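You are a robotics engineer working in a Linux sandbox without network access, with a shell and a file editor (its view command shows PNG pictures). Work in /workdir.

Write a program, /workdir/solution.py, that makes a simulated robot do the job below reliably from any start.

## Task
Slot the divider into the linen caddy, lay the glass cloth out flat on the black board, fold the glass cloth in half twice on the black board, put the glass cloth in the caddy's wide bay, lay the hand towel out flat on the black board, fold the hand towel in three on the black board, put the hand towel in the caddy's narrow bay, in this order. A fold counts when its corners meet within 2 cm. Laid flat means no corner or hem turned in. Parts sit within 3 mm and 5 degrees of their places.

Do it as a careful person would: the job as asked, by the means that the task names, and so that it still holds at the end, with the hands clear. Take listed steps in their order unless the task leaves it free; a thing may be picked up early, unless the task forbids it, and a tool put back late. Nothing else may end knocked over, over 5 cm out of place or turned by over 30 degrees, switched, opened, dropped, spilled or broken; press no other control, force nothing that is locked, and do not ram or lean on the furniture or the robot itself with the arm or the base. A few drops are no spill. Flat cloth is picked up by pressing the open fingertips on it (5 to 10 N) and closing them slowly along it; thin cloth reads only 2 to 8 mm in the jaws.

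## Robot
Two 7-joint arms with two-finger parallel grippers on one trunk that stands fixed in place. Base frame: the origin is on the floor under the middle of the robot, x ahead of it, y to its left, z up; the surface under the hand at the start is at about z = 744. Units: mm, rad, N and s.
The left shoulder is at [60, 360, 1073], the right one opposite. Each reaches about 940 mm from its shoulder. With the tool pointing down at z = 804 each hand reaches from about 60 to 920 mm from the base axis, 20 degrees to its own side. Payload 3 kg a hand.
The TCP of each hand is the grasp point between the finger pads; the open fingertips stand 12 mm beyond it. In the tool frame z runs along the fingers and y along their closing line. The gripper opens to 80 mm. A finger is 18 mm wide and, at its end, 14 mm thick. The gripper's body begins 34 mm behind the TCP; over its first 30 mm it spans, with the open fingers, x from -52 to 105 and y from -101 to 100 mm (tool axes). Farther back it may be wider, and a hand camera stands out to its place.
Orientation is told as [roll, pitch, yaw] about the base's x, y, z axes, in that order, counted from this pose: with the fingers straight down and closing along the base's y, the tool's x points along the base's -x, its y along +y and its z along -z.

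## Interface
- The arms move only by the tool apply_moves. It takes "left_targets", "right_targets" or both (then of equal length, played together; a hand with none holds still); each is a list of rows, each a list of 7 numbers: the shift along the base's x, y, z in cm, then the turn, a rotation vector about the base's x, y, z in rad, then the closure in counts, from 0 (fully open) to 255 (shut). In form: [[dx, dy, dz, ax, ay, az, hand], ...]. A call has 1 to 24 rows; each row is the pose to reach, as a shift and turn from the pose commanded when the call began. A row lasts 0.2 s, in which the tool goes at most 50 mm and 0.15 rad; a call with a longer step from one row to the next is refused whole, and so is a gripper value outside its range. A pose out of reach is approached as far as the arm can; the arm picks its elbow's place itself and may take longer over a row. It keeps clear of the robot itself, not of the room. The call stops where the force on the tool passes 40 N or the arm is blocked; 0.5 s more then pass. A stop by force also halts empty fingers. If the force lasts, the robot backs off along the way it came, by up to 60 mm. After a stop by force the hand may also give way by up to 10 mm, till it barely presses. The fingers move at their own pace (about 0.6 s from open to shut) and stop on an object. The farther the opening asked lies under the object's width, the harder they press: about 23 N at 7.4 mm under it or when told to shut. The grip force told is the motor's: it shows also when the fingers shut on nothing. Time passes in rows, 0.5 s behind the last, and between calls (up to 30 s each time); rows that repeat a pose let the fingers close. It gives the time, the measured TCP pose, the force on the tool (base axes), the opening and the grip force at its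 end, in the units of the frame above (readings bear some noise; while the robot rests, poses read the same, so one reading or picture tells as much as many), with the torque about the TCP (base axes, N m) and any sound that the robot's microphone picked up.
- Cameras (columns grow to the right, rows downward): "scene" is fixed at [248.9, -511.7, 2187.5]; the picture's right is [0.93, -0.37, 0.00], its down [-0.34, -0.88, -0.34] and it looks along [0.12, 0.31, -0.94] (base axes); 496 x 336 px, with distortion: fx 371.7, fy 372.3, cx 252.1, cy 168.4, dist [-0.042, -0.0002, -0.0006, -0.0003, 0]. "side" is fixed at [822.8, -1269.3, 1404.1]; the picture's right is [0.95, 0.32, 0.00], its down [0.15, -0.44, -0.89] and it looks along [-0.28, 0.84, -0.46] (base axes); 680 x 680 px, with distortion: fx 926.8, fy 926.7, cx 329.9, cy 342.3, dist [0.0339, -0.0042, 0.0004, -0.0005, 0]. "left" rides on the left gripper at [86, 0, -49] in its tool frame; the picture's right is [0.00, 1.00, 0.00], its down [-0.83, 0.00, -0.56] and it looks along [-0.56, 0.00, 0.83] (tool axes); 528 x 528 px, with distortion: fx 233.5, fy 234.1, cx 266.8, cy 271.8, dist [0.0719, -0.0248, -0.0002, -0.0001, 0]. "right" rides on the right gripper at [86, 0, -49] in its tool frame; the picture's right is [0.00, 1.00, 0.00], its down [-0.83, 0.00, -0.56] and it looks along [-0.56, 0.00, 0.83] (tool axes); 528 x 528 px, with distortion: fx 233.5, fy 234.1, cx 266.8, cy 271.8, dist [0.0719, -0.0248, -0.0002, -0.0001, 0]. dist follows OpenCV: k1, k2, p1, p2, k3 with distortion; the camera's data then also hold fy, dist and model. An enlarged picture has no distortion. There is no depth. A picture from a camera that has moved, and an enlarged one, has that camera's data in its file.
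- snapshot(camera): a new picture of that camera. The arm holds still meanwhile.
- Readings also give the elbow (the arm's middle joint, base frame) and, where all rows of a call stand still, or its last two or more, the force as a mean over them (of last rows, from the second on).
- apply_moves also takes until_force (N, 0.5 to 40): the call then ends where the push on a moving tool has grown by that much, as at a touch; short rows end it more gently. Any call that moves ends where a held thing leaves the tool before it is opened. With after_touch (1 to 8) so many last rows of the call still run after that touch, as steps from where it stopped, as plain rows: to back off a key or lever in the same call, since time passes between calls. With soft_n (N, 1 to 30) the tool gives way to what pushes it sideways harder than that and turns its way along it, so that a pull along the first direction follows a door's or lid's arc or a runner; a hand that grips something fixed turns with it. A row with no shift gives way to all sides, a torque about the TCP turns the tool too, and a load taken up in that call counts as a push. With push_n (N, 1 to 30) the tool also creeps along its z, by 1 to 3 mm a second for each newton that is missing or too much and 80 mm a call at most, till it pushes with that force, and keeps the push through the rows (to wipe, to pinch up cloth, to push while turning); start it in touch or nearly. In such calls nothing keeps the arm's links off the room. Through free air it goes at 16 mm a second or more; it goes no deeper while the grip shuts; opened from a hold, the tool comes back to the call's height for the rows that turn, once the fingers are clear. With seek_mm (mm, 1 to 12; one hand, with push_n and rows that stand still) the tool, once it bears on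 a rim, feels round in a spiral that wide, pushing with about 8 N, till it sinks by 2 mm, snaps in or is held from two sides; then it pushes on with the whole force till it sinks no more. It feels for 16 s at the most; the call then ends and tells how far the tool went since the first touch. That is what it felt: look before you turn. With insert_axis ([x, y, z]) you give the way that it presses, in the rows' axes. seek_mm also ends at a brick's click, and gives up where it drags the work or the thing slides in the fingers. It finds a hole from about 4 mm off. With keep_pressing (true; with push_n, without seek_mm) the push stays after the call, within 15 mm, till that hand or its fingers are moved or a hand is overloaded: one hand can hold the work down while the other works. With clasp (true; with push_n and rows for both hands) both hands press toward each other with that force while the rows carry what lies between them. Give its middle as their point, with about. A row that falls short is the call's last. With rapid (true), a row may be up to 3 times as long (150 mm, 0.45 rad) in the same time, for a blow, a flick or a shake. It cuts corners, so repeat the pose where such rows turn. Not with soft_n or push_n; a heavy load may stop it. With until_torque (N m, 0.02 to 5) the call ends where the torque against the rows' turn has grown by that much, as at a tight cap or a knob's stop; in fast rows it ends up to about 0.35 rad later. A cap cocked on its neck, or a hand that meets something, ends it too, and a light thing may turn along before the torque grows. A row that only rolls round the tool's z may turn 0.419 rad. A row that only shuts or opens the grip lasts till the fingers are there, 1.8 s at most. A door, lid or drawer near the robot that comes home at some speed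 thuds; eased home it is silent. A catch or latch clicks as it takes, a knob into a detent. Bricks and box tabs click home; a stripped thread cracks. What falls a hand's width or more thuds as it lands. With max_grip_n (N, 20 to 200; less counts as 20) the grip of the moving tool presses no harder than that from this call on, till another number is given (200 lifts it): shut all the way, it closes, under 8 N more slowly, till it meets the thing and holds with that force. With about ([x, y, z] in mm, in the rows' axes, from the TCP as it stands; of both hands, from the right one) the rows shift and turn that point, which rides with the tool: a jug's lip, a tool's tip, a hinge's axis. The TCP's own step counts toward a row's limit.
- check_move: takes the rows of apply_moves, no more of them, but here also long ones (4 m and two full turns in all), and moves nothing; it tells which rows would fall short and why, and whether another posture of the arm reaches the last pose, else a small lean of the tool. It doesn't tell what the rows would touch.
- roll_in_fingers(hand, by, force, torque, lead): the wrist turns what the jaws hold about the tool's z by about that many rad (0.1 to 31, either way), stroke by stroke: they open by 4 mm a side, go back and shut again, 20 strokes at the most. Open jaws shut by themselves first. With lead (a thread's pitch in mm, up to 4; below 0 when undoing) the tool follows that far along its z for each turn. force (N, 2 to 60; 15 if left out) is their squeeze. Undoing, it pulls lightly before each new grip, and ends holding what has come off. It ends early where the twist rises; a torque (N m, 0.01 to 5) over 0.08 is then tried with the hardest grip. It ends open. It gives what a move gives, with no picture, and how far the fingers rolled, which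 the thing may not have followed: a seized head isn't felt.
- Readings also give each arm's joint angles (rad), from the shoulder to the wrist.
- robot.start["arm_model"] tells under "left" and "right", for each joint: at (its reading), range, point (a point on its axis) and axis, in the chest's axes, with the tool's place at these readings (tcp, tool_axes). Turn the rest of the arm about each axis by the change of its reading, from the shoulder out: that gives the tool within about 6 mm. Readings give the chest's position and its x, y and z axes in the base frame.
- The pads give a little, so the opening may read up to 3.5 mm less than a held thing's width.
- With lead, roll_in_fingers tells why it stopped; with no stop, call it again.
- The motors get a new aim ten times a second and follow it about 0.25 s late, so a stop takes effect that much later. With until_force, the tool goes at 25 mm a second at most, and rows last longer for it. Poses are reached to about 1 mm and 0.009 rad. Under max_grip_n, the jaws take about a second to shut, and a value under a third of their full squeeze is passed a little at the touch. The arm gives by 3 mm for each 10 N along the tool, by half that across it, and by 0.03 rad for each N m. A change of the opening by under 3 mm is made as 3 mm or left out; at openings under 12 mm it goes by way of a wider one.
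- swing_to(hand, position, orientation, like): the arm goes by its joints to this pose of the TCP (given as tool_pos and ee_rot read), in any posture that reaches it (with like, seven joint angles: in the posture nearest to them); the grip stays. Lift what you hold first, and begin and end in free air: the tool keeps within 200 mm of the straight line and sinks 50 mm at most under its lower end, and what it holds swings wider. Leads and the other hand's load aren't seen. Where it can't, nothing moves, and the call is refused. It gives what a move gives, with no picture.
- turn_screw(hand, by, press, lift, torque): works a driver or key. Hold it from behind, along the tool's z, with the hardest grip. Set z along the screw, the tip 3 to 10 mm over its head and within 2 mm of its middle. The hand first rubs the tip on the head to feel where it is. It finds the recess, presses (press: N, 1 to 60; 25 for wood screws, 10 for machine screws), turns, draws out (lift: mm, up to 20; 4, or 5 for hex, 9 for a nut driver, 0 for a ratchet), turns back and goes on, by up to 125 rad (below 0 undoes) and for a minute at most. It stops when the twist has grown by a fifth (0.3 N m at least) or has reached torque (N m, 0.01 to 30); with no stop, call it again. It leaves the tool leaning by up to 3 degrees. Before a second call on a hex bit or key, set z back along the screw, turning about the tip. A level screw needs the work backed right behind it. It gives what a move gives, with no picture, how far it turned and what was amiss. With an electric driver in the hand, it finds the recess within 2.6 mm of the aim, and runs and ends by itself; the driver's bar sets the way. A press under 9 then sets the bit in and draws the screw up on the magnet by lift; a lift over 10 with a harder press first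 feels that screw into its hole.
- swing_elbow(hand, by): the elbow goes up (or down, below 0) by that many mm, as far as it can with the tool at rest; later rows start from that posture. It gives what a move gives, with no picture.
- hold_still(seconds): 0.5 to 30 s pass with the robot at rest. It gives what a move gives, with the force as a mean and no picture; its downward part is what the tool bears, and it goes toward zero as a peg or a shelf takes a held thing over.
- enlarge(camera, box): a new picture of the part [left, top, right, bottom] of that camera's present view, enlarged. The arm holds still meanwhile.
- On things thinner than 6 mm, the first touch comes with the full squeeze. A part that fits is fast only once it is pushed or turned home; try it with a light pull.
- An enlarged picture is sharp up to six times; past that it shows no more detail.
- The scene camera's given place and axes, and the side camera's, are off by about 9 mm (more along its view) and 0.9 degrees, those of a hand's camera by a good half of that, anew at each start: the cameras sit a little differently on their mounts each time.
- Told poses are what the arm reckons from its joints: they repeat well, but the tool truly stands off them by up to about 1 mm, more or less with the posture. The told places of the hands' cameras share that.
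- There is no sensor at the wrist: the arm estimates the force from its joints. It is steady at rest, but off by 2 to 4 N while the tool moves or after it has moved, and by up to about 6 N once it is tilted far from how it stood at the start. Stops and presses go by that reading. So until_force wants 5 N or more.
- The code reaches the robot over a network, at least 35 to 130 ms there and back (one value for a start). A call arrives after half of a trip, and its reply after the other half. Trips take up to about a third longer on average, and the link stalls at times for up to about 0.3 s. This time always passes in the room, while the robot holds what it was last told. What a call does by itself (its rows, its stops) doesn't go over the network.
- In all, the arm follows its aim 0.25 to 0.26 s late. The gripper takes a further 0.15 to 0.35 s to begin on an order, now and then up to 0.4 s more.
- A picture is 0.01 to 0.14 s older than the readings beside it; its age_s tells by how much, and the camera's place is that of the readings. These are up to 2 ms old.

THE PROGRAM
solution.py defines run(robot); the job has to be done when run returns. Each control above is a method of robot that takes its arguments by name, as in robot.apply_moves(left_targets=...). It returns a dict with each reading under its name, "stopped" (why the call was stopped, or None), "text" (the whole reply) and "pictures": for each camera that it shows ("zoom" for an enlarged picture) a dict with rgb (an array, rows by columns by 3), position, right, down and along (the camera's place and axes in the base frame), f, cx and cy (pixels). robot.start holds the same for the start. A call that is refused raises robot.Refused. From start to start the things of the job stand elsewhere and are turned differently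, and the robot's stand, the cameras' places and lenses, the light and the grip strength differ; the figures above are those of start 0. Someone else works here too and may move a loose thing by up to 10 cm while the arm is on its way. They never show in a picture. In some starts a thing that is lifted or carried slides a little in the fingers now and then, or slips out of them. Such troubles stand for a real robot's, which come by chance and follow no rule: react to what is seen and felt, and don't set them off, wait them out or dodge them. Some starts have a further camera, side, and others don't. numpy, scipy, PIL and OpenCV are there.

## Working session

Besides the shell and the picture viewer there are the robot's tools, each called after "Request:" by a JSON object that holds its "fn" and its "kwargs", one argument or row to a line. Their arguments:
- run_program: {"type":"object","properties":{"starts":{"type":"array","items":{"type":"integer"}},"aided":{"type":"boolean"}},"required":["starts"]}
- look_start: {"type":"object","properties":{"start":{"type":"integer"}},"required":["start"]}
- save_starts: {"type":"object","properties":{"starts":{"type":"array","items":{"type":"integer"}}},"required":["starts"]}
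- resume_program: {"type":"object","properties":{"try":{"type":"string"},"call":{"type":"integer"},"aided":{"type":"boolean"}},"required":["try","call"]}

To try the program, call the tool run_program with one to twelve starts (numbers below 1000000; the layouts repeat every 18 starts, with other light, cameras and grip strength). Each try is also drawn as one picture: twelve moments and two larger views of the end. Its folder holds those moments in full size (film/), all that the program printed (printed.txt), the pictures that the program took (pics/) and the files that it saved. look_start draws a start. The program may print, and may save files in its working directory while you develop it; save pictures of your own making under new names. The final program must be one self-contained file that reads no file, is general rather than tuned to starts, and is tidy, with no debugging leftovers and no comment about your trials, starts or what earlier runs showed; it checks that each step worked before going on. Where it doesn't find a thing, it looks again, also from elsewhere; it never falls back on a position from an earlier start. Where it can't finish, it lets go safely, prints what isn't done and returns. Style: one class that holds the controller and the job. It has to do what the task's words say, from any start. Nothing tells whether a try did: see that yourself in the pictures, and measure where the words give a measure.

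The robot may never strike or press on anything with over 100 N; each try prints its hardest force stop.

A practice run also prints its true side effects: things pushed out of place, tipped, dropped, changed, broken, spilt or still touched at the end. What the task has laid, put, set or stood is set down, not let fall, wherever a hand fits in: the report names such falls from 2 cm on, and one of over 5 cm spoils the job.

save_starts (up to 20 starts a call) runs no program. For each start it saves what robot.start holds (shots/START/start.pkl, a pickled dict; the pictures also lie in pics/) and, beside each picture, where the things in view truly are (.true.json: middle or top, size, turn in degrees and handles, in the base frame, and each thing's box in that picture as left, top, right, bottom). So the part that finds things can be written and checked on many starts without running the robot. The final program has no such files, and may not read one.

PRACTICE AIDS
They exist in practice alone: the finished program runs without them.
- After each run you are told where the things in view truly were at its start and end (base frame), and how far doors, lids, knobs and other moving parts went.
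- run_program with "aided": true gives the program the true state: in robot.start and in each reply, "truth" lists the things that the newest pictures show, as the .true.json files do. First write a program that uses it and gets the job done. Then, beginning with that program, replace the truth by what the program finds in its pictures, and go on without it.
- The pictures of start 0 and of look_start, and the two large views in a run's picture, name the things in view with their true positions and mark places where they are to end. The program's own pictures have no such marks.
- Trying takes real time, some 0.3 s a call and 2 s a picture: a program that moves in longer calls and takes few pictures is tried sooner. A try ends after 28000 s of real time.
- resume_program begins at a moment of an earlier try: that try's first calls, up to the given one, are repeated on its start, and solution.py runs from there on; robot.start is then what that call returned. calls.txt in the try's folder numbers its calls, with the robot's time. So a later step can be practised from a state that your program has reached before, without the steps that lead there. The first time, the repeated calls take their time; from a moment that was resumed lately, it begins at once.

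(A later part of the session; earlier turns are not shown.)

```bash
cd /workdir && cat src/f_spread.py
```

```text
    # ------------------------------------------------------------------ spreading

    def room(self, xy, overhang=25.0):
        """How far points are from the caddy, the other cloth and from hanging too far over the table's edge."""
        gaps = [overhang - self.table.outside(xy), self.caddy.outside(xy)]
        return np.min(gaps + [self.heap.outside(xy)] if self.heap else gaps, axis=0)

    def strain(self, hand, xy):
        """How far points on the table lie outside the ring in which a hand works upright."""
        span = np.linalg.norm(xy - self.shoulder[hand][:2], axis=-1)
        return np.maximum(span - 760, 0) + np.maximum(305 - span, 0)

    def pair_strain(self, left, right):
        """The same for both hands at once, and how far each is in the way of the other's arm."""
        total = 0.0
        for hand, own, other in (("left", left, right), ("right", right, left)):
            arm = own - self.shoulder[hand][:2]
            wrist = own - 220 * arm / np.linalg.norm(arm, axis=-1, keepdims=True)
            total += self.strain(hand, own) + 0.5 * np.maximum(190 - np.linalg.norm(other - wrist, axis=-1), 0)
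        return total

    def plan_place(self, depth, width, final):
        """Where to lay a sheet: its first side leads away from the robot, and each hand reaches its two corners.

        A final place has to be on the board; at any other, one of the sheet's ends should suit both hands.
        """
        ticks = np.linspace(-1, 1, 41) * (100 if final else 200)
        middles = self.board.world(np.stack(np.meshgrid(ticks, ticks), -1).reshape(-1, 1, 2))
        best = None
        for turned in np.arange(-14, 17) * 0.05:
            sheet = Frame(np.zeros(2), self.board.yaw + turned, np.array([depth, width]))
            corners = middles + sheet.corners()
            grips = middles + sheet._replace(size=sheet.size - (16, 2 * HEM_INSET)).corners()
            rim = np.concatenate([corners, (corners + np.roll(corners, 1, axis=1)) / 2], axis=1)
            overhang = self.board.outside(corners)
            room = np.concatenate([self.room(rim), self.room(corners[:, ::3] - 60 * sheet.axes[0], np.inf) + 30], axis=1)
            strain = np.concatenate([self.strain("right", grips[:, :2]), self.strain("left", grips[:, 2:])], axis=1)
            cost = ((strain ** 2).sum(axis=1) / 80 + 0.3 * np.maximum(60 - room, 0).max(axis=1)
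                    + 0.03 * np.linalg.norm(middles[:, 0] - self.board.middle, axis=1))
            if final:
                cost += (0.02 * np.maximum(overhang + 35, 0) ** 2 + 10 * np.maximum(overhang + 18, 0)).sum(axis=1)
                cost += 30 * abs(turned - 0.05) + 3 * np.maximum(np.abs(self.board.local(corners[:, ::3])[..., 1]) - 175, 0).sum(axis=1)
            else:
                cost += 0.002 * (np.maximum(overhang + 25, 0) ** 2).sum(axis=1) + 2 * np.maximum(50 - room, 0).sum(axis=1)
                cost += np.min([self.pair_strain(grips[:, a], grips[:, a ^ 1]) for a in range(4)], axis=0) + 8 * abs(turned)
            if best is None or cost.min() < best[0]:
                best = cost.min(), sheet._replace(middle=middles[np.argmin(cost), 0])
        return best[1]

    def plan_trail(self, hand, length):
        """Where one hand starts and ends drawing the cloth out, so that each end comes to lie by one hand."""
        ticks = np.arange(-300, 301, 20.0)
        middles = self.board.world(np.stack(np.meshgrid(ticks, ticks), -1).reshape(-1, 1, 2))
        best = None
        for turned in np.arange(0, 8) * 0.1:
            way = SIDE[hand] * normal_of(heading(self.board.yaw + turned))
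            line = middles + np.linspace(-length / 2, length / 2, 7)[:, None] * way
            start = line[:, 0] - 70 * way
            cost = (self.strain(hand, line[:, -1]) + self.strain(OTHER[hand], line[:, 0])
                    + 3 * np.maximum(np.linalg.norm(start - self.shoulder[hand][:2], axis=1) - 840, 0)
                    + np.maximum(150 - self.room(line), 0).sum(axis=1) / 2 + np.maximum(50 - self.room(start), 0)
                    + 0.2 * np.linalg.norm(middles[:, 0] - self.board.middle, axis=1) + 20 * turned)
            k = np.argmin(cost)
            if best is None or cost[k] < best[0]:
                best = cost[k], start[k], line[k, -1]
        return best[1:]

    def set_down(self, hands, away=(0.0, 0.0)):
        """Lower what the hands still hold to the table, then let go."""
        if any(self.holds(h) and self.tcp(h)[2] > BOARD_Z + 60 for h in hands):
            self.move([{h: Pose(at_height(self.tcp(h), RIM_Z - 10)) for h in hands}], 35.0)
        self.let_go(hands, away)

    def trail(self, cloth, hand):
        """Lift the cloth by the tip that a hand holds and draw it out, so that a corner trails; returns where to."""
        length = np.hypot(cloth.long, cloth.short) - 20
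        start, end = self.plan_trail(hand, length)
        top, pose = BOARD_Z + length + 20, self.pose(hand)
        twist = np.clip(pose.yaw - self.bearing(hand, pose.at), -1.2, 1.2)
        points = [at_height(0.8 * pose.at[:2] + 0.2 * start, top - 100), at_height(start, top), at_height(start, top - 40),
                  at_height(end + 0.15 * (start - end), BOARD_Z + 70), at_height(end, BOARD_Z + 22)]
        self.move([{hand: Pose(at, self.bearing(hand, at) + twist)} for at in points], 42.0)
        self.set_down([hand], 15 * unit(end - start))
        return end + unit(start - end) * length / 2

    def fetch(self, cloth, outline):
        """Take a cloth out of the caddy by the part that is farthest from its edges and the walls; returns where to."""
        hand, ring = self.hand_for(self.caddy.middle), outline.points.astype(np.float32)
        spots = [bay.world(np.array(share) * (bay.size / 2 - (75, 25))) for bay in map(self.bay, (GLASS_CLOTH, HAND_TOWEL))
                 for share in product(np.linspace(-1, 1, 7), repeat=2)]
        nips = {hand: Nip(max(spots, key=lambda xy: cv2.pointPolygonTest(ring, xy.tolist(), True)), self.caddy.axes[0], 70.0)}
        for _, poses in sorted(self.pinch_stances(nips, 10.0), key=lambda option: option[0])[:1]:
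            if not self.travel(self.over(nips, poses, 90)) and self.pinch(nips, poses, 40.0, 160 * UP):
                return self.trail(cloth, hand)
        return outline.middle

    def plan_single(self, cloth, outline, tips):
        """How one hand best takes the tip that is likeliest a corner: the tip, its nip and the pose."""
        options = [((0.4 + tip.square + 0.5 * (tip.angle < 1.3) + 0.003 * np.linalg.norm(tip.at - outline.middle))
                    * np.exp(-0.3 * tip.misses - 0.25 * cost - 0.03 * abs(poses[hand].yaw - self.bearing(hand, tip.at))
                             - 0.002 * self.strain(hand, self.board.middle)), [tip], {hand: nip}, poses)
                   for tip in tips for nip in self.nips(cloth, outline, tip) for hand in HANDS
                   for cost, poses in self.pinch_stances({hand: nip}, cloth.layer)]
        if not options:
            raise Trouble("no part of the %s can be pinched" % cloth.name)
        return max(options, key=lambda option: option[0])[1:]

    def held_stance(self, points, yaws):
        """A stance for hands that hold cloth, with yaws as near to the wanted ones as the wrists allow."""
        twists = {h: SIDE[h] * (yaws[h] - self.bearing(h, points[h])) for h in points}
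        return self.stance(points, {h: yaws[h] + SIDE[h] * (np.clip(twists[h], YAW_RANGE[0] + 0.05, YAW_RANGE[1] - 0.05) - twists[h])
                                    for h in points})

    def plan_hang(self, poses, stretch, place, thickness):
        """The stages from two pinches up till the cloth hangs free, those that lay it on a place, and their cost.

        It is laid away from the robot, and dragged a little as it touches, which turns its lowest hem out.
        """
        first = {h: fingertips(poses[h])[:2] for h in HANDS}
        centre, across = (first["left"] + first["right"]) / 2, first["left"] - first["right"]
        swing = wrap(place.yaw + np.pi / 2 - angle_of(across))
        drop, end = place.size[0] - HEM_LIP, place.size[0] / 2 - HEM_LIP
        low = HEM_FOOT + 0.7 * thickness

        def stage(middle, z, share=1.0):
            half = (np.linalg.norm(across) + share * stretch) / 2 * heading(angle_of(across) + share * swing)
            return self.held_stance({h: at_height(middle + SIDE[h] * half, BOARD_Z + z) for h in HANDS},
                                    {h: poses[h].yaw + share * swing for h in HANDS})

        for drag in (100.0, 75.0, 50.0, 30.0, 10.0):
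            touch = end - drop - drag - 10
            start = place.world([(touch - 25, SIDE[h] * place.size[1] / 2) for h in HANDS])
            if (start[:, 0].min() > 215 and all(np.linalg.norm(xy - self.shoulder[h][:2]) > 240 for h, xy in zip(HANDS, start))
                    and stage(start.mean(axis=0), drop + 30) and stage(place.world((touch, 0)), drop)):
                break
        up = [stage(centre + share * (start.mean(axis=0) - centre), rise * (drop + 30), share)
              for share, rise in ((0.0, 0.25), (0.15, 0.65), (0.4, 0.9), (0.7, 1.0), (1.0, 1.0))]
        down = [stage(place.world((x, 0)), z)
                for x, z in ((touch, drop), (touch + 45 + drag, drop - 45), (end - 40, low + 28), (end, low))]
        if not all(up + down):
            return None, None, np.inf
        wrung = max(abs(poses[h].yaw + swing - last[h].yaw) for h in HANDS for last in down)
        return up, down, 1.5 * wrung + 0.3 * abs(swing) + (100 - drag) / 200

    def plan_pair(self, cloth, outline, tips, length, place):
        """How to hang the cloth by two tips that are at most a length apart, and lay it on a place; or None."""
        choices = []
        for left, right in (tips, tips[::-1]):
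            across = unit(left.at - right.at)
            if abs(wrap(angle_of(across) - np.pi / 2)) < 2.0:
                choices += [({"left": a, "right": b}, across) for a in self.nips(cloth, outline, left, -across)
                            for b in self.nips(cloth, outline, right, across)]
        slack = np.clip(length - np.linalg.norm(tips[0].at - tips[1].at), 0, 15)
        best = None
        for nips, across in sorted(choices, key=lambda choice: sum(nip.cost for nip in choice[0].values())):
            if best and sum(nip.cost for nip in nips.values()) > best.cost - 0.3:
                break
            gathered = sum(0.3 * nip.opening * abs(nip.closing @ across) for nip in nips.values())
            for cost, poses in self.pinch_stances(nips, cloth.layer):
                if best is None or cost < best.cost:
                    up, down, awkward = self.plan_hang(poses, slack - gathered, place, cloth.layer)
                    cost += awkward + max(60 - self.arm_gap(poses), 0) / 40
                    if up and (best is None or cost < best.cost):
                        best = Hang(cost, tips, nips, poses, up, down, place)
        return best

    def hang_out(self, cloth, plan):
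        """Lift the cloth by what the two hands hold and lay it down; returns where it is then."""
        if not self.move(plan.up) and all(map(self.holds, HANDS)):
            self.dbg("taut")
            self.move(plan.down, 34.0)
        holding = [h for h in HANDS if self.holds(h)]
        if len(holding) == 1 and self.tcp(holding[0])[2] > TRAVEL_Z:
            self.move([{OTHER[holding[0]]: self.rest_pose(OTHER[holding[0]])}])
            return self.trail(cloth, holding[0])
        way = plan.place.axes[0]
        where = (self.tcp("left") + self.tcp("right"))[:2] / 2 - 0.45 * plan.place.size[0] * way
        self.log("laid", plan.place, [(self.width(h), np.linalg.norm(self.pose(h).lean)) for h in HANDS])
        by_hem = all(abs(self.axes(h)[:2, 1] @ way) > 0.85 and self.width(h) < 2 * cloth.layer for h in HANDS)
        if self.tcp("left")[2] < RIM_Z and (by_hem or not plan.tips):
            self.lay_hem(HANDS, way)
        else:
            self.move([self.shifted(HANDS, at_height(10 * way, -10))])
            self.set_down(HANDS, 12 * way)
        return where if holding else None

    def flat_corners(self, cloth, outline):
        """The cloth's corners if it lies flat with all its corners and hems out, else None."""
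        corners, blunt = outline.corners(self.board.yaw)
        sides = side_lengths(corners)
        errors = sides - np.roll([cloth.long, cloth.short] * 2, int(sides[0] < sides[1]))
        skew = np.linalg.norm(corners[0] - corners[2]) - np.linalg.norm(corners[1] - corners[3])
        self.log("flat?", errors, skew, blunt, outline.strays(corners), outline.area / cloth.long / cloth.short, self.board.outside(outline.points).max())
        if (-16 < errors.min() and errors.max() < 18 and abs(skew) < 20 and blunt < 7 and outline.strays(corners) < 18
                and outline.area > 0.95 * cloth.long * cloth.short):
            return corners
        return None

    def likely_hems(self, cloth, outline, tips):
        """Pairs of tips that a whole, uncovered hem seems to join: (likelihood, the two tips, the hem's length)."""
        oblong = outline.area > 0.72 * cloth.long * cloth.short

        def corner_like(tip):
            least = 0.6 if tip.angle < 1.4 else 0.35 if tip.angle < 1.8 else 0.25 if oblong else 0.08
            return (least + (1 - least) * tip.square) * np.exp(-0.3 * tip.misses)

        for one, two in combinations(tips, 2):
            for length in (cloth.short, cloth.long):
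                error = np.linalg.norm(one.at - two.at) - length
                leeway = 20 if error > 0 else 14 + 24 * (2 - one.square - two.square)
                odds = corner_like(one) * corner_like(two) * np.exp(-(error / leeway) ** 2)
                if odds > 0.02:
                    shown = trace_edge(outline.view, one.at, two.at, BOARD_Z + cloth.layer, 8)[1]
                    odds *= np.exp(-np.sum(~shown) / 6)
                    if odds > (0.02 if oblong else 0.1):
                        yield odds, (one, two), length

    def best_hang(self, cloth, outline, pairs):
        """The most promising way to hang the cloth, of pairs as likely_hems gives them; or None."""
        places, best = {}, (0.0, None)
        for odds, tips, length in sorted(pairs, key=lambda pair: -pair[0]):
            if odds > best[0]:
                if length not in places:
                    places[length] = self.plan_place(cloth.long if length == cloth.short else cloth.short, min(length, cloth.long + 50),
                                                     length == cloth.short)
                plan = self.plan_pair(cloth, outline, tips, length, places[length])
                self.log("option", odds, [t.at for t in tips], length, plan and plan.cost)
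                if plan and odds * np.exp(-0.15 * plan.cost) > best[0]:
                    best = odds * np.exp(-0.15 * plan.cost), plan
        return best[1]

    def spread(self, cloth, near=None):
        """Lay a cloth out flat on the board, where it can be folded; returns its outline and the first fold.

        A heap is drawn out by one tip and then stretched between its two ends, which bares a hem. Hung by the
        corners of a bare hem, the cloth falls open; the last time, that is a short hem.
        """
        shunned, held, trailed, most_open, stalled = [], [], False, 0.0, 0
        for attempt in range(self.tries):
            outline = self.find_cloth(cloth, near)
            corners = self.flat_corners(cloth, outline)
            tips = [tip._replace(misses=count_near(shunned, tip.at)) for tip in outline.tips() if self.caddy.outside(tip.at) > 15]
            if not tips or self.caddy.outside(outline.middle) < 0:
                near, trailed, most_open = self.fetch(cloth, outline), True, 0.0
                continue
            self.dbg("look", outline=outline.points, tips=[(t.at, unit(t.edges[0] + t.edges[1]), t.square) for t in tips], cloth=cloth.name)
            if corners is not None and self.board.outside(outline.points).max() < 0:
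                plan = self.plan_fold(cloth, np.roll(corners, np.argmax(side_lengths(corners)), axis=0), 2)
                self.log("first fold", plan and plan.cost)
                if plan:
                    return outline, plan
            share = outline.area / (cloth.long * cloth.short)
            stalled = 0 if share > min(1.05 * most_open, 0.8) else stalled + 1
            most_open = max(most_open, share)
            pairs = [(odds * 0.5 ** ((length == cloth.long) + sum(count_near(held, tip.at) for tip in pair)), pair, length)
                     for odds, pair, length in self.likely_hems(cloth, outline, tips) if stalled < 2]
            if trailed:
                ends = sorted(combinations(tips, 2), key=lambda p: -np.linalg.norm(p[0].at - p[1].at) - 25 * (p[0].square + p[1].square))
                pairs += [(odds, pair, np.hypot(cloth.long, cloth.short)) for odds, pair in zip((0.2, 0.12), ends)]
            hang = self.best_hang(cloth, outline, pairs)
            tried, nips, poses = hang[1:4] if hang else self.plan_single(cloth, outline, tips)
            self.dbg("pair", nips={h: tuple(n) for h, n in nips.items()})
            if self.travel(self.over(nips, poses, 70)) or not self.pinch(nips, poses, 4.0 if share > 0.7 else 9.0,
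                                                                         (30 if hang else 100) * UP):
                shunned, near = shunned + [tip.at for tip in tried], outline.middle
            elif hang:
                shunned, held, near, trailed = [], hang.place.corners()[1:3], self.hang_out(cloth, hang), False
            else:
                shunned, held, near, trailed, most_open = [], [], self.trail(cloth, *nips), True, 0.0
        raise Trouble("the %s would not lie flat" % cloth.name)
```

```bash
cd /workdir && cat src/g_fold.py src/h_stow.py src/i_job.py src/z_run.py src/dev.py
```

```text
    # ------------------------------------------------------------------ folding

    def measure(self, cloth, frame, layers):
        """The outline and the corners of a folded cloth that should have the size of a footprint and lie about there."""
        outline = self.find_cloth(cloth, frame.middle, 380.0, layers)
        corners, blunt = outline.corners(frame.yaw)
        errors = side_lengths(corners) - np.tile(frame.size, 2)
        self.dbg("measured", outline=outline.points, layers=layers, size=frame.size, errors=errors, blunt=blunt, strays=outline.strays(corners), corners=corners.round().tolist())
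        if np.abs(errors * (2, 1, 2, 1)).max() > self.leeway or outline.strays(corners) > 16:
            raise Trouble("the %s isn't folded true" % cloth.name)
        return outline, corners

    def approach(self, cloth, outline, plan, wary):
        """Take the hands over their nips; if wary, False where the cloth no longer lies within its outline."""
        if self.travel(self.over(plan.nips, plan.poses, 135)):
            return False
        shown = np.concatenate([outline.edges_shown(self.picture(hand), cloth) for hand in plan.nips])
        self.dbg("pair", shown=np.mean(shown), count=len(shown), nips={h: tuple(n) for h, n in plan.nips.items()})
        return not wary or np.sum(~shown) <= 0.2 * len(shown)

    def shove(self, cloth, frame, layers, middle, plan_next):
        """Slide a folded cloth to a place on the board, turned as best suits the next step; returns its footprint."""
        best = np.inf, None
        for swing in sorted(np.arange(4, -5, -1) * 0.43, key=abs):
            goal = Frame(middle, frame.yaw + swing, frame.size)
            if 0.2 * abs(swing) < best[0] and self.board.outside(goal.corners()).max() < -8:
                plans = [plan_next(goal._replace(yaw=goal.yaw + play)) for play in (-0.15, 0.15)]
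                cost = 0.2 * abs(swing) + max(plan.cost if plan else np.inf for plan in plans)
                best = (cost, goal) if cost < best[0] - 0.05 else best
        if best[1] is None:
            raise Trouble("the %s can't be brought within reach" % cloth.name)
        self.slide(frame, best[1], layers * cloth.layer / 2)
        return best[1]

    def plan_fold(self, cloth, corners, layers):
        """How to fold a cloth across the side between its first two corners, into so many layers; or None.

        Both hands pinch up the line of the fold, and the cloth hangs from it. The part that is laid down
        underneath has the longer way round, so it is given a little more.
        """
        length, width = Frame.through(corners).size
        depth = length * (2 / 3 if cloth is HAND_TOWEL and layers == 2 else 1 / 2)
        share, dip = (depth + self.more + 0.5 * loft(cloth, layers)) / length, layers % 2 * cloth.layer / 100
        place, options = self.plan_place(depth, width, True), []
        for ring in (corners, np.roll(corners, 2, axis=0)):
            right, left = ring[1:3] + share * (ring[::3] - ring[1:3])
            across, closing = unit(left - right), Frame.through(corners).axes[0]
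            if abs(wrap(angle_of(across) - 1.25)) < 1.7:
                nips = {h: Nip(end - SIDE[h] * CREASE_INSET * across, closing, 70.0, dip) for h, end in zip(HANDS, (left, right))}
                for cost, poses in self.pinch_stances(nips, layers / 2 * cloth.layer):
                    up, down, awkward = self.plan_hang(poses, 2.0, place, loft(cloth, layers))
                    options.append(Hang(cost + awkward + max(60 - self.arm_gap(poses), 0) / 40, (), nips, poses, up, down, place))
        return min((plan for plan in options if plan.cost < 2.5), key=lambda plan: plan.cost, default=None)

    def fold(self, cloth, outline, plan, wary):
        """Pinch up the line of a fold and lay the cloth down folded; False if it hasn't been taken up."""
        if not (self.approach(cloth, outline, plan, wary) and self.pinch(plan.nips, plan.poses, 6.0, 30 * UP)):
            return False
        self.hang_out(cloth, plan)
        return True

    def fold_again(self, cloth, sheet):
        """Make the second fold of a cloth that lies about a footprint, its crease ahead.

        Returns the packet's footprint, with its first side leading to an end that has only hems.
        """
        for attempt in range(7):
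            outline, corners = self.measure(cloth, sheet, 2)
            sheet = Frame.through(corners)._replace(size=sheet.size)
            corners = np.roll(corners, int(cloth is GLASS_CLOTH), axis=0)
            plan = self.plan_fold(cloth, corners, cloth.layers) if self.board.outside(corners).max() < 15 else None
            self.log("second fold", plan and plan.cost)
            if plan is None or plan.cost > 1.0 + attempt:
                lying = Frame.through(corners)
                goal = self.shove(cloth, lying, 2, self.plan_place(*lying.size + 40, True).middle,
                                  lambda frame: self.plan_fold(cloth, frame.corners(), cloth.layers))
                sheet = Frame(goal.middle, sheet.yaw + goal.yaw - lying.yaw, sheet.size)
            elif self.fold(cloth, outline, plan, attempt < 4):
                crease = np.sign((plan.nips["left"].at - plan.nips["right"].at) @ sheet.axes[0])
                return plan.place.facing(plan.place.yaw - crease * np.pi / 2)
        raise Trouble("the %s can't be taken up for its second fold" % cloth.name)

    # ------------------------------------------------------------------ stowing

    def bay(self, cloth):
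        """The floor of the wide bay for the glass cloth, of the narrow one for the towel."""
        side = np.sign(self.slot) * (-1 if cloth is GLASS_CLOTH else 1)
        inner = CADDY_SIZE / 2 - CADDY_WALL
        near, far = self.slot + side * DIVIDER_SIZE[1] / 2, side * inner[1]
        return Frame(self.caddy.world((0, (near + far) / 2)), self.caddy.yaw, np.array([2 * inner[0], abs(far - near)]))

    def laying_stages(self, hand, cloth, length, way, yaw):
        """The stages that lay a hanging packet along its bay, in about a direction; None if they are out of reach."""
        bay = self.bay(cloth).facing(angle_of(way))
        yaw, drop = yaw + wrap(bay.yaw - angle_of(way)), length - RIDGE + 10
        end = min(length / 2, bay.size[0] / 2 - 39)
        foot, low = end - drop - 10, cloth.layers * cloth.layer
        path = (foot, drop + 90), (foot, drop + 8), (foot + 55, drop - 25), (end - 20, low + 28), (end, low)
        stages = [self.stance({hand: at_height(bay.world((x, 0)), CADDY_FLOOR_Z + z)}, {hand: yaw}) for x, z in path]
        return stages if all(stages) else None

    def plan_carry(self, cloth, packet, bite=RIDGE):
        """How to take a folded cloth by an end that has only hems and lay it in its bay; None if it can't be done."""
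        hand, length, options = self.hand_for(self.caddy.middle), packet.size[0], []
        thickness = 0.7 * cloth.layers * cloth.layer
        for held in [packet] + [packet.facing(packet.yaw + np.pi)] * (cloth is HAND_TOWEL):
            nips = {hand: Nip.at_edge(held.world((length / 2, 0)), -held.axes[0], bite, thickness, 8.0)}
            for cost, poses in self.pinch_stances(nips, thickness):
                up = [self.stance({hand: at_height(held.world((x, 0)), z)}, {hand: poses[hand].yaw}) for x, z in
                      ((length / 2 - 17, BOARD_Z + 10), (length / 2 - 87, BOARD_Z + 110), (-0.25 * length, RIM_Z + length - 20))]
                for way, laps in product(np.outer((1, -1), self.caddy.axes[0]), (-1, 0, 1)):
                    swing = wrap(angle_of(way) - held.yaw) + 2 * np.pi * laps
                    down = abs(swing) < 4 and all(up) and self.laying_stages(hand, cloth, length, way, poses[hand].yaw + swing)
                    if down:
                        leans = sum(np.linalg.norm(stage[hand].lean) for stage in up + down + down[-1:] * 3)
                        options.append(Carry(cost + 0.15 * abs(swing) + leans / 2, held, nips, poses, up, way, poses[hand].yaw + swing))
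        return min(options, key=lambda plan: plan.cost, default=None)

    def take_packet(self, cloth, plan):
        """Pinch up a packet's end and lift it; False, with the packet lying as before, if too little is held."""
        (hand,), out = plan.nips, plan.packet.axes[0]
        if not self.pinch(plan.nips, plan.poses, 7.0, at_height(-16 * out, 50)):
            return False
        self.dbg("peeled", w=self.width(hand))
        if self.width(hand) > 0.5 * cloth.layers * cloth.layer:
            return True
        self.move(plan.up[:1], 20.0)
        self.open_ridge(hand, out)
        return False

    def open_ridge(self, hand, way):
        """Let go of a ridge at a packet's end: the finger at the hems stays, and the other draws the cloth back flat."""
        self.grip([hand], [0.0] * 3, push_n=3.0)
        pose, width = self.pose(hand), self.width(hand)
        self.dbg("carry", z=fingertips(pose)[2], f=self.force(hand))
        stages = [{hand: pose._replace(at=pose.at - at_height(gap / 2 * way, 0.5), opening=min(width + gap, 80.0))}
                  for gap in np.linspace(10, RIDGE, 7)]
        self.move(stages[:1] * 2)
        self.move(stages[1:])
        self.dbg("carry", z=fingertips(pose)[2], f=self.force(hand))
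        self.move([self.shifted([hand], 100 * UP)])

    def lay_packet(self, cloth, plan):
        """Carry the packet over its bay, follow the caddy if that has been moved, and lay the packet down."""
        (hand,), length = plan.nips, plan.packet.size[0]
        stages = self.laying_stages(hand, cloth, length, plan.way, plan.yaw)
        self.move(plan.up[1:], 30.0)
        for _ in range(3):
            self.move(stages[:1], 30.0)
            if not self.holds(hand):
                raise Trouble("the %s has slipped" % cloth.name)
            view = self.picture(hand)
            caddy, support = fit_box(view, self.caddy, (110.0, 40.0, 10.0, 4.0), CADDY_LOOKS)
            self.dbg("carry", w=self.width(hand), shift=caddy.middle - self.caddy.middle, support=support.tolist())
            if support.max(axis=1).min() < 8 or np.abs(caddy.corners() - self.caddy.corners()).max() < 9:
                break
            self.caddy = caddy
            stages = self.laying_stages(hand, cloth, length, plan.way, plan.yaw) or stages
        self.go(stages[1:], 20.0)
        self.open_ridge(hand, plan.way)

    def check_stowed(self, cloth, packet):
        """Make sure that the packet lies within its bay and has kept its shape."""
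        self.find_caddy()
        bay = self.bay(cloth)
        outline = Outline.find(self.look_along(self.hand_for(bay.middle), bay), cloth, self.table, self.caddy, cloth.layers)
        self.dbg("stowed", over=outline and bay.outside(outline.points).max(), size=outline and Frame.around(outline.points, bay.yaw).size, was=packet.size, area=outline and outline.area / packet.size.prod())
        if outline is None or bay.outside(outline.points).max() > 16 or not 0.85 < outline.area / packet.size.prod() < 1.2:
            raise Trouble("the %s doesn't lie folded in its bay" % cloth.name)

    def stow(self, cloth, packet):
        """Put a folded cloth into its bay; how much of its end is taken changes from one try to the next."""
        size = packet.size
        for attempt, more in enumerate((2, 10, 6) * 3):
            self.find_caddy()
            outline, corners = self.measure(cloth, packet._replace(size=size).facing(packet.yaw + np.pi / 2), cloth.layers)
            packet = Frame.through(corners).facing(packet.yaw)
            plan = self.plan_carry(cloth, packet, RIDGE + more)
            if plan is None or self.board.outside(corners).max() > -5:
                middle = self.board.world(np.clip(self.board.local(self.caddy.middle), (0, -60), 60))
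                packet = self.shove(cloth, packet, cloth.layers, middle, lambda goal: self.plan_carry(cloth, goal))
            elif self.approach(cloth, outline, plan, attempt % 3 < 2) and self.take_packet(cloth, plan):
                self.lay_packet(cloth, plan)
                return self.check_stowed(cloth, packet)
        raise Trouble("the folded %s can't be taken up whole" % cloth.name)

    # ------------------------------------------------------------------ the job

    def release(self):
        """Set down on the board whatever a hand still holds, and open both hands."""
        for hand in filter(self.holds, HANDS):
            if self.tcp(hand)[2] > TRAVEL_Z and not self.holds(OTHER[hand]):
                self.move([{hand: Pose(at_height(self.board.world((-60, 60 * SIDE[hand])), self.tcp(hand)[2]))}], 35.0)
        self.set_down(HANDS)

    def put_away(self, cloth, done):
        """Spread, fold and stow a cloth, beginning anew if a step has gone wrong; done counts the steps that hold."""
        near, before = None, len(done)
        for attempt in range(self.rounds):
            del done[before:]
            try:
                outline, first = self.spread(cloth, near)
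                done.append("spread")
                near = outline.middle
                if self.fold(cloth, outline, first, attempt % 3 < 2):
                    packet = self.fold_again(cloth, first.place)
                    done.append("folded")
                    self.stow(cloth, packet)
                    done.append("stowed")
                    return
            except (Trouble, self.robot.Refused) as trouble:
                self.log("TROUBLE", trouble)
                near = None
                self.release()
        raise Trouble("the %s has been tried %d times" % (cloth.name, attempt + 1))

    def work(self):
        done = []
        try:
            self.find_workplace()
            self.fit_divider()
            done.append("fitted")
            for cloth in (GLASS_CLOTH, HAND_TOWEL):
                self.heap = None
                self.put_away(cloth, done)
            self.travel({})
        except (Trouble, self.robot.Refused) as trouble:
            print("Stopped because %s. Not done: %s." % (trouble, "; ".join(STEPS[len(done):])))
            self.release()
            self.travel({})


def run(robot):
    LinenJob(robot).work()

import time, pickle, traceback, json
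SX=[565.0,598.6,427.3,406.1,672.8,473.4,507.5,462.2,483.9,519.6,600.4,652.7,624.2,567.9,403.9,617.8,408.6,547.0]
np.set_printoptions(precision=1,suppress=True,linewidth=200)
CAP=[1e9]
class Spy:
    def __init__(s,robot):
        s.r=robot;s.start=robot.start;s.Refused=robot.Refused;s.truth={};s.n=0;s.t0=time.time();s.t=robot.start.get('time_s',0);s.f=open('log.txt','w');s.g=open('texts.txt','w');s.last=robot.start;s.note(robot.start)
    def note(s,o):
        for x in o.get('truth') or []: s.truth[x['name']]=x
        if 'time_s' in o: s.t=o['time_s'];s.last=o
    def log(s,*a): print('[%d %.0f|%.0f]'%(s.n,s.t,time.time()-s.t0),*a,file=s.f,flush=True)
    def __getattr__(s,name):
        def call(**kw):
            if time.time()-s.t0>CAP[0]: raise TimeoutError
            o=getattr(s.r,name)(**kw);s.n+=1;s.note(o)
            print('#',s.n,name,{k:(v if 'targets' not in k else (len(v),np.round(v[-1],2).tolist())) for k,v in kw.items()},'\n',o['text'],file=s.g,flush=True)
            for n in('glass cloth','hand towel'):
                if n in s.truth: print('T',n,s.truth[n]['own_corners'],file=s.g,flush=True)
            if o.get('stopped'): s.log('STOPPED',o['stopped'])
            for c,p in (o.get('pictures') or {}).items():
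                q=dict(p);q['rgb']=cv2.imencode('.png',p['rgb'][:,:,::-1])[1]
                pickle.dump(dict(pic=q,cam=kw.get('camera'),truth=s.truth,state={k:v for k,v in s.last.items() if k not in('pictures','truth','text','arm_model')},extra=s.extra()),open('p%04d.pkl'%s.n,'wb'))
            return o
        return call
class Dev(LinenJob):
    def __init__(s,robot):
        spy=Spy(robot);spy.extra=lambda:{k:(tuple(v) if isinstance(v,tuple) else v) for k,v in vars(s).items() if k in('mount','board','caddy','table','slot','tint','heap')}
        if 'arm_model' not in robot.start:
            spy.start=dict(robot.hold_still(seconds=.5));spy.note(spy.start);spy.start['arm_model']={h:{'point':[[60,360*SIDE[h],0]]} for h in HANDS}
        super().__init__(spy);s.log=spy.log;s.T=spy.truth
        s.k=int(np.argmin(np.abs(np.array(SX)-spy.start['left_tool_pos'][0])))
    fine=False;more=1.;tries=7;rounds=3;leeway=40;cur='glass cloth';sidepics=()
    def dbg(s,tag,**kw):
        if tag in('tilted','opened','stroked'):
            if not s.fine:return
            s.robot.snapshot(camera='left')
        t=s.T.get(s.cur)
        s.log('DBG',tag,{k:(round(v,2) if isinstance(v,float) else v) for k,v in kw.items() if k not in('outline','tips','nips','cloth','corners')},*( (np.array(t['own_corners']).astype(int).tolist(),t['lies_open']) if t else ()))
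        pickle.dump(dict(tag=tag,n=s.robot.n,truth=t,**kw),open('d%04d_%s.pkl'%(s.robot.n,tag.replace(' ','_')),'wb'))
        if tag in s.sidepics:
            hs=[h for h in HANDS if s.opening[h]==0] or HANDS;c=np.mean([s.tcp(h) for h in hs],0)
            s.zoom(c-[0,0,(c[2]-BOARD_Z)/4],max(130,.6*(c[2]-BOARD_Z),np.linalg.norm(s.tcp(hs[0])-c)+50))
    def put_away(s,c,d): s.cur=c.name;return super().put_away(c,d)
    def restore(s):
        for k,v in CTX.items():
            if isinstance(v,tuple): v=Frame(np.array(v[0]),v[1],np.array(v[2]))
            elif isinstance(v,dict): v={a:np.array(b) for a,b in v.items()}
            setattr(s,k,v)
        s.tint=s.tint or {c:np.ones(3) for c in('left','right','scene')};s.slot=s.slot or 23.
        for h in HANDS:
            s.opening[h]=0. if s.width(h)<16 else s.width(h)
    def zoom(s,at,r=110,cam='side'):
        try:
            if not hasattr(s,'sv'): s.sv=View(s.robot.snapshot(camera=cam)['pictures'][cam])
            s.enlarged(cam,s.sv,np.array([at[:2],at[:2]]),np.array([at[2]-r*.6,at[2]+r*.3]),r)
        except Exception: pass
    def jaws(s,hs=HANDS,r=95):
        for h in hs: s.robot.enlarge(camera=h,box=[264-r,375-r,264+r,375+r])
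    def own(s,n): return np.array(s.T[n]['own_corners'])
def run(robot):
    j=Exp(robot)
    try: j.main()
    except Exception: j.log('EXC',traceback.format_exc())
    j.log('END')
def _see(s,tag,pic=True):
    if not pic: s.robot.snapshot(camera='scene')
    else:
        hs=s.watch;c=np.mean([s.tcp(h) for h in hs],0);s.zoom(at_height(c,min(c[2],790)),70 if len(hs)==1 else np.linalg.norm(s.tcp(hs[0])-c)+30)
    s.dbg('see',what=tag,at=[fingertips(s.pose(h)).round() for h in HANDS])
Dev.see=_see;Dev.watch=HANDS
```

```bash
cd /workdir && cat src/b2_cloth.py src/d_look.py; cat exp/e20.py exp/e21.py; cat l.sh v.sh mk.sh
```

```text
def prism_mask(view, frame, low, high):
    """The pixels that a box with this footprint covers."""
    rim = np.vstack([points for _, _, points, _ in frame_sides(frame, 15.0, 0.0)])
    pixels = np.vstack([view.pixels(rim, z) for z in (low, high)])
    hull = cv2.convexHull(np.clip(pixels, -20000, 20000).round().astype(np.int32))
    return cv2.fillConvexPoly(np.zeros(view.size[::-1], np.uint8), hull, 1) > 0


def cloth_likeness(rgb, cloth):
    """For each pixel, above 0 where it has the cloth's colours; the table's green is taken to read 100."""
    red, green, blue = np.moveaxis(rgb, -1, 0)
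    if cloth is HAND_TOWEL:
        return (blue - np.maximum(red, green)) / (blue + 12) - 0.2
    scarlet = (red - green - 2 * np.abs(green - blue)) / (red + 12)
    pale = np.minimum((red + green) / 200 - 0.92, 3 * (0.24 - np.ptp(rgb, axis=-1) / (rgb.max(axis=-1) + 1)))
    pale = np.minimum(pale, 3 * (0.12 - greenness(rgb)))
    return np.maximum(np.maximum(scarlet - 0.25, pale), np.minimum(red / 100 - 0.9, scarlet))


def cloth_shade(rgb, cloth):
    """A shade that drops sharply from the cloth to the board, in light and in shadow."""
    if cloth is HAND_TOWEL:
        return 1.5 * cloth_likeness(rgb, cloth)
    return np.log(rgb[..., 0] + 8) + 1.5 * np.maximum(redness(rgb) - 0.1, 0)


def trace_edge(view, start, end, z, slack):
    """Follow the plainest edge that leads from within slack of one place to within slack of another.

    Returns its points, 3 mm apart, and for each whether an edge shows there.
    """
    along = unit(end - start)
    runs, offsets = np.arange(0, np.linalg.norm(end - start)), np.arange(-45.0, 46.0)
    grid = start + runs[:, None, None] * along + offsets[:, None] * normal_of(along)
    slope = np.abs(ndimage.gaussian_filter(np.log(view.colours(grid, z)[..., 2] + 8), (2.0, 1.0), order=(0, 1)))[::3]
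    cost = -np.minimum(slope / 0.03, 1) - 0.3 * np.minimum(slope / 0.2, 1)
    cost[[0, -1]] += 1000 * (np.abs(offsets) > slack)
    total, steps = cost[0], []
    for row in cost[1:]:
        options = np.stack([np.r_[np.inf, total[:-1]] + 0.12, total, np.r_[total[1:], np.inf] + 0.12])
        steps.append(options.argmin(axis=0) - 1)
        total = options.min(axis=0) + row
    path = [int(np.argmin(total))]
    for step in steps[::-1]:
        path.append(path[-1] + step[path[-1]])
    cells = np.arange(len(path)), path[::-1]
    return grid[::3][cells], slope[cells] > 0.018


class Outline:
    """The outline of a lying cloth, anticlockwise in steps of 1 mm."""

    def __init__(self, view, pixels, z, whole):
        points = view.on_level(pixels, z)
        area = cv2.contourArea(points.astype(np.float32), oriented=True)
        loop = np.vstack([points, points[:1]])[::1 if area > 0 else -1]
        run = np.concatenate([[0], np.cumsum(np.linalg.norm(np.diff(loop, axis=0), axis=1))])
        self.points = np.stack([np.interp(np.arange(0, run[-1]), run, loop[:, k]) for k in (0, 1)], -1)
        self.view, self.z, self.area, self.whole = view, z, abs(area), whole
        moments = cv2.moments(self.points.astype(np.float32))
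        self.middle = np.array([moments["m10"], moments["m01"]]) / moments["m00"]

    @staticmethod
    def find(view, cloth, table, caddy, layers=1):
        """The cloth's outline on the table or in the caddy; None if the view doesn't show it."""
        likeness = cloth_likeness(cv2.GaussianBlur(view.rgb, (0, 0), 0.7), cloth)
        allowed = prism_mask(view, table._replace(size=table.size - 10), TABLE_Z, TABLE_Z)
        likeness -= 0.18 * (cloth is GLASS_CLOTH) * prism_mask(view, caddy._replace(size=caddy.size + 10), TABLE_Z, RIM_Z)
        height, width = allowed.shape
        last_row = min(view.centre[1] + view.last_row * view.focal[1], height)
        allowed[int(last_row):] = False
        likeness = cv2.resize(np.where(allowed, likeness, -0.3).astype(np.float32), None, fx=2, fy=2)
        mask = largest(opened(ndimage.binary_fill_holes(closed(opened(likeness > 0, 1), 3)), 2))
        if mask.sum() < 300:
            return None
        contour = max(cv2.findContours(mask.astype(np.uint8), cv2.RETR_EXTERNAL, cv2.CHAIN_APPROX_NONE)[0], key=len)
        pixels = ndimage.gaussian_filter1d(contour[:, 0] / 2 - 0.25, 1.5, axis=0, mode="wrap")
        whole = bool(np.all((pixels > 2) & (pixels < (width - 3, last_row - 3))))
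        outline = Outline(view, pixels, BOARD_Z + 0.85 * loft(cloth, layers), whole)
        return outline if outline.area > 5000 else None

    def edges_shown(self, view, cloth):
        """For each point of the outline that is in another view, whether the cloth ends near it there too."""
        along = np.roll(self.points, -8, axis=0) - np.roll(self.points, 8, axis=0)
        grid = self.points[:, None] + np.array([[0.7], [-0.7]]) * normal_of(along.T).T[:, None]
        colours = cv2.blur(view.colours(grid, self.z), (1, 9))
        inner, outer = cloth_shade(colours, cloth).T
        return ((inner > outer + 0.17) & ~is_green(colours[:, 0]))[view.shows(grid, self.z).all(axis=1)]

    def edge(self, index, way, length):
        """The line that fits the outline on one side of a point: a point, its direction, the worst misfit."""
        part = self.points[(index + way * np.arange(length // 5, length)) % len(self.points)]
        middle = part.mean(axis=0)
        along = np.linalg.svd(part - middle, full_matrices=False)[2][0]
        along = along * np.sign(along @ (part[-1] - part[0]))
        return middle, along, float(np.abs((part - middle) @ normal_of(along)).max())

    def wedge(self, index, length):
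        """The wedge of two lines at a point: its apex, directions, angle and how far the outline falls short of it."""
        (first, one, rough_one), (second, two, rough_two) = self.edge(index, -1, length), self.edge(index, 1, length)
        angle = float(np.arccos(np.clip(one @ two, -1, 1)))
        if not 0.7 < angle < 2.3:
            return self.points[index], (one, two), angle, np.inf
        apex = first + one * np.linalg.solve(np.array([one, -two]).T, second - first)[0]
        return apex, (one, two), angle, max(np.linalg.norm(self.points - apex, axis=1).min(), 1.5 * rough_one, 1.5 * rough_two)

    def tips(self):
        """The outline's points; an open corner is sharp and square, between straight hems."""
        def bend(span):
            back, ahead = self.points - np.roll(self.points, span, 0), np.roll(self.points, -span, 0) - self.points
            return wrap(np.arctan2(*ahead.T[::-1]) - np.arctan2(*back.T[::-1]))

        sharp = bend(6) + bend(14) + bend(30)
        tips = []
        for index in np.flatnonzero((sharp == ndimage.maximum_filter1d(sharp, 51, mode="wrap")) & (sharp > 1.8)):
            apex, edges, angle, blunt = self.wedge(index, 28)
            wide = [unit(self.points[(index + way * 50) % len(self.points)] - self.points[index]) for way in (-1, 1)]
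            spread = float(np.arccos(np.clip(wide[0] @ wide[1], -1, 1)))
            square = float(np.exp(-((angle - np.pi / 2) / 0.3) ** 2 - ((spread - np.pi / 2) / 0.3) ** 2
                                  - (max(blunt - 1.8, 0) / 1.5) ** 2))
            tips.append(Tip(apex, edges, spread, square) if square > 0.4 else Tip(self.points[index], wide, spread, square))
        return tips

    def span(self, xy, way, reach=60):
        """From where to where the cloth extends along a line through a point in it, over a finger's width."""
        offsets = self.points - xy
        along = (offsets @ way)[(np.abs(offsets @ normal_of(way)) < 10) & (np.abs(offsets @ way) < reach)]
        if (along < 0).sum() < 16 or (along > 0).sum() < 16:
            return -reach, reach
        return along.min(), along.max()

    def corners(self, yaw):
        """The four corners of a roughly oblong cloth, in the order of a Frame's, and how blunt the worst is."""
        frame = Frame.around(self.points, yaw)
        corners, worst = [], 0.0
        for way in Frame(np.zeros(2), frame.yaw, np.ones(2)).corners():
            index = int(np.argmax(self.points @ way))
            apex = self.wedge(index, 55)[0]
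            blunt = np.linalg.norm(self.points - apex, axis=1).min()
            corners.append(apex if blunt < 25 else self.points[index])
            worst = max(worst, blunt)
        return np.array(corners), float(worst)

    def strays(self, corners):
        """How far the outline strays from the straight lines between corners."""
        ring = corners.astype(np.float32)
        return max(abs(cv2.pointPolygonTest(ring, (float(x), float(y)), True)) for x, y in self.points[::4])


def side_lengths(corners):
    return np.linalg.norm(np.roll(corners, -1, axis=0) - corners, axis=1)

    # ------------------------------------------------------------------ looking

    def picture(self, camera):
        """A new view, its colours scaled so that the board is neutral and the table's green reads 100."""
        view = View(self.robot.snapshot(camera=camera)["pictures"][camera], self.mount.get(camera), self.tint.get(camera, 1.0))
        if self.tint:
            rgb = view.rgb
            top = is_green(cv2.blur(rgb, (5, 5))) & prism_mask(view, self.table, TABLE_Z, TABLE_Z)
            if top.sum() > 200:
                view.gain = view.gain * 100 / np.percentile(rgb[top][:, 1], 60)
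        return view

    def enlarged(self, camera, view, points, z, margin):
        """A closer view of the part of a view that holds these points."""
        pixels = np.vstack([view.pixels(points + margin * heading(a), z) for a in np.arange(8) * np.pi / 4])
        box = np.concatenate([np.clip(pixels.min(axis=0), 0, view.size), np.clip(pixels.max(axis=0), 0, view.size)])
        reply = self.robot.enlarge(camera=camera, box=[int(v) for v in box])
        return View(reply["pictures"]["zoom"], self.mount.get(camera), view.gain)

    def view_pose(self, hand, target, height, twists=(0.0, 0.5, -0.5)):
        """A pose from which a hand's camera looks down on a place, and how far it has to stand off."""
        bearing = self.bearing(hand, target)
        for back in (0, -40, 40, -80, 80, -120, 120, -160, 160, 200, 240, 280, 320, 360, 400, 450, 500, 600):
            for tilt in (0.35, 0.2, 0.05):
                for yaw in bearing - SIDE[hand] * np.array(twists):
                    eye = target - heading(yaw) * height * np.tan(0.37 - tilt) - heading(bearing) * back
                    aside = back * np.cos(yaw - bearing) / height
                    pose = self.camera_pose(hand, at_height(eye, BOARD_Z + height), yaw, tilt - 0.8 * np.arctan(aside))
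                    if self.reaches(hand, pose):
                        return pose, float(np.linalg.norm(eye - target))
        raise Trouble("no view of a place from the %s hand" % hand)

    def look(self, hand, target, height, twists=(0.0, 0.5, -0.5)):
        self.travel({hand: self.view_pose(hand, target, height, twists)[0]})
        return self.picture(hand)

    def overview(self):
        self.travel({})
        return self.picture("scene")

    def find_workplace(self):
        """Find table, board and caddy, and true up the hand cameras on the board's edges."""
        scene = self.overview()
        self.table, rough, self.caddy = survey(scene)
        for hand, place in (("right", (550, -350)), ("right", (550, -650)), ("left", (550, 100))):
            if rough is None or self.caddy is None:
                table, board, caddy = survey(self.look(hand, np.array(place), 560))
                self.table, rough, self.caddy = self.table or table, rough or board, self.caddy or caddy
        if rough is None or self.caddy is None:
            raise Trouble("the board or the caddy isn't seen")
        shots = [(hand, self.robot.start["pictures"][hand]) for hand in HANDS]
        for hand, offset, height, twist in (("left", (0, 0), 430, 0.0), ("left", (-170, 170), 230, 1.2),
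                                            ("left", (60, 190), 260, -1.0), ("right", (0, 0), 430, 0.0),
                                            ("right", (-170, 130), 220, 1.4), ("right", (170, -170), 220, 2.4),
                                            ("right", (170, -170), 220, -1.2)):
            shots.append((hand, self.look(hand, rough.world(offset), height, (twist,)).picture))
        self.tint = {hand: tint_of([View(p, self.mount[hand]) for h, p in shots if h == hand], rough) for hand in HANDS}
        self.tint["scene"] = tint_of([scene], rough)
        self.board, self.mount, misfit = calibrate(shots, rough, self.mount, self.tint)
        self.log("calibrated", self.board, misfit, self.tint)
        if misfit > 1:
            raise Trouble("the board's edges aren't seen clearly")
        shift = self.board.corners()[2] - rough.corners()[2]
        self.table = self.table._replace(middle=self.table.middle + shift, yaw=self.board.yaw)
        self.caddy = self.squared(self.caddy._replace(middle=self.caddy.middle + shift))

    @staticmethod
    def squared(caddy):
        """A rough footprint of the caddy with its true size, the first side along the slot."""
        return caddy.facing(caddy.yaw + np.pi / 2 * np.argmin(caddy.size))._replace(size=CADDY_SIZE)

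    def level(self, xy, margin=0.0):
        """The height of what lies under the highest of some points."""
        return BOARD_Z if np.min(self.board.outside(xy)) < margin else TABLE_Z

    def hand_for(self, xy):
        return min(HANDS, key=lambda hand: np.linalg.norm(xy - self.shoulder[hand][:2]))

    def above(self, hand, frame, z, yaw=None):
        """The pose over a thing's middle with the jaws across its first side, as near to a yaw as can be."""
        yaw = self.bearing(hand, frame.middle) - 0.5 * SIDE[hand] if yaw is None else yaw
        at = at_height(frame.middle, z)
        return Pose(at, min(self.yaws(hand, at, frame.yaw), key=lambda y: abs(y - yaw)), 80.0, self.lean_for(hand, at))

    def look_along(self, hand, frame):
        """A view from over a thing's first axis that shows both its ends."""
        pose = self.above(hand, frame, RIM_Z + 270)
        at = pose.at - at_height(50 * heading(pose.yaw), 0.0)
        self.travel({hand: pose._replace(at=at, lean=self.lean_for(hand, at))})
        return self.picture(hand)

    def find_caddy(self):
        """Measure the caddy from straight above; returns the view."""
        for attempt in range(5):
            view = self.look_along(self.hand_for(self.caddy.middle), self.caddy)
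            caddy, support = fit_box(view, self.caddy, (110.0, 40.0, 10.0, 4.0), CADDY_LOOKS)
            self.log("caddy", caddy, support.tolist())
            moved = np.linalg.norm(caddy.middle - self.caddy.middle)
            if support.max(axis=1).min() >= 10:
                self.caddy = caddy
                if moved < 25 and (support.min() >= 6 or attempt > 1):
                    return view
            else:
                self.caddy = self.squared(survey(self.overview())[2] or self.caddy)
        raise Trouble("the caddy isn't seen clearly")

    def find_cloth(self, cloth, near=None, height=470.0, layers=1):
        """The cloth's outline, seen from above by a hand; it is sought near a place first, then everywhere."""
        places = [near, None] + [self.table.world((x, y)) for y in (450, 0, -450) for x in (-120, 120)]
        for place in places[near is None:]:
            if place is None:
                rough = Outline.find(self.overview(), cloth, self.table, self.caddy)
                if rough is None:
                    continue
                place = rough.middle
            for rise in (0.0, 50.0, 90.0):
                hand = min(HANDS, key=lambda h: self.view_pose(h, place, height + rise)[1]
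                           + 0.05 * np.linalg.norm(place - self.shoulder[h][:2]))
                view = self.look(hand, place, height + rise)
                outline = Outline.find(view, cloth, self.table, self.caddy, layers)
                other = Outline.find(view, HAND_TOWEL, self.table, self.caddy) if cloth is GLASS_CLOTH else None
                if other and (other.whole or self.heap is None):
                    self.heap = Frame.around(other.points)
                if outline is None:
                    break
                place = Frame.around(outline.points).middle
                if outline.whole:
                    close = self.enlarged(hand, view, outline.points, BOARD_Z, 25.0)
                    self.untwist()
                    return Outline.find(close, cloth, self.table, self.caddy, layers) or outline
        raise Trouble("the %s isn't seen" % cloth.name)
VAR=0
class Exp(Dev):
    sidepics=('taut','carry','peeled','laid');tries=1;rounds=2
    def lay_hem(s,*a):
        s.robot.snapshot(camera='right');s.dbg('laid');super().lay_hem(*a)
    def main(s):
        s.restore();c=(GLASS_CLOTH,HAND_TOWEL)[VAR//10];s.cur=c.name
        if VAR//10: s.heap=None
        s.put_away(c,[])
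VAR=0
CAP[0]=4800
class Exp(Dev):
    sidepics=('peeled',);tries=8;rounds=3;leeway=45
    def folded_corners(s,c,plan):
        try: return super().folded_corners(c,plan)
        finally:
            if getattr(s,'was',None) is not plan:
                s.was=plan;P=plan.after;t=P.middle+plan.arch.way*(P.size[0]/2+70);h=min(HANDS,key=lambda h:s.view_pose(h,t,330.)[1])
                v=s.look(h,t,330.);s.enlarged(h,v,P.corners(),BOARD_Z,45.)
                s.dbg('hemview',way=plan.arch.way,layers=plan.layers,after=tuple(P))
    def main(s):
        s.work()
#!/bin/bash
cat runs/$1/log.txt | sed -E 's/np.float64//g; s/array//g; s/([0-9]\.[0-9]{2})[0-9]+/\1/g; s/[()]//g; s/ +/ /g; s/, /,/g' | tr -d "'" | grep -vE "${2:-first fold}" | cut -c1-${3:-220}
#!/bin/bash
sed -i "s/^VAR=.*/VAR=$2/" exp/$1.py; ./mk.sh $1
#!/bin/bash
# mk.sh exp  -> dev build ; mk.sh -> final
cd /workdir
if [ -n "$1" ]; then cat src/[a-y]*_*.py src/dev.py exp/ctx.py exp/$1.py > solution.py; else cat src/[a-z]*_*.py > solution.py; fi
python3 -m py_compile solution.py; date
```

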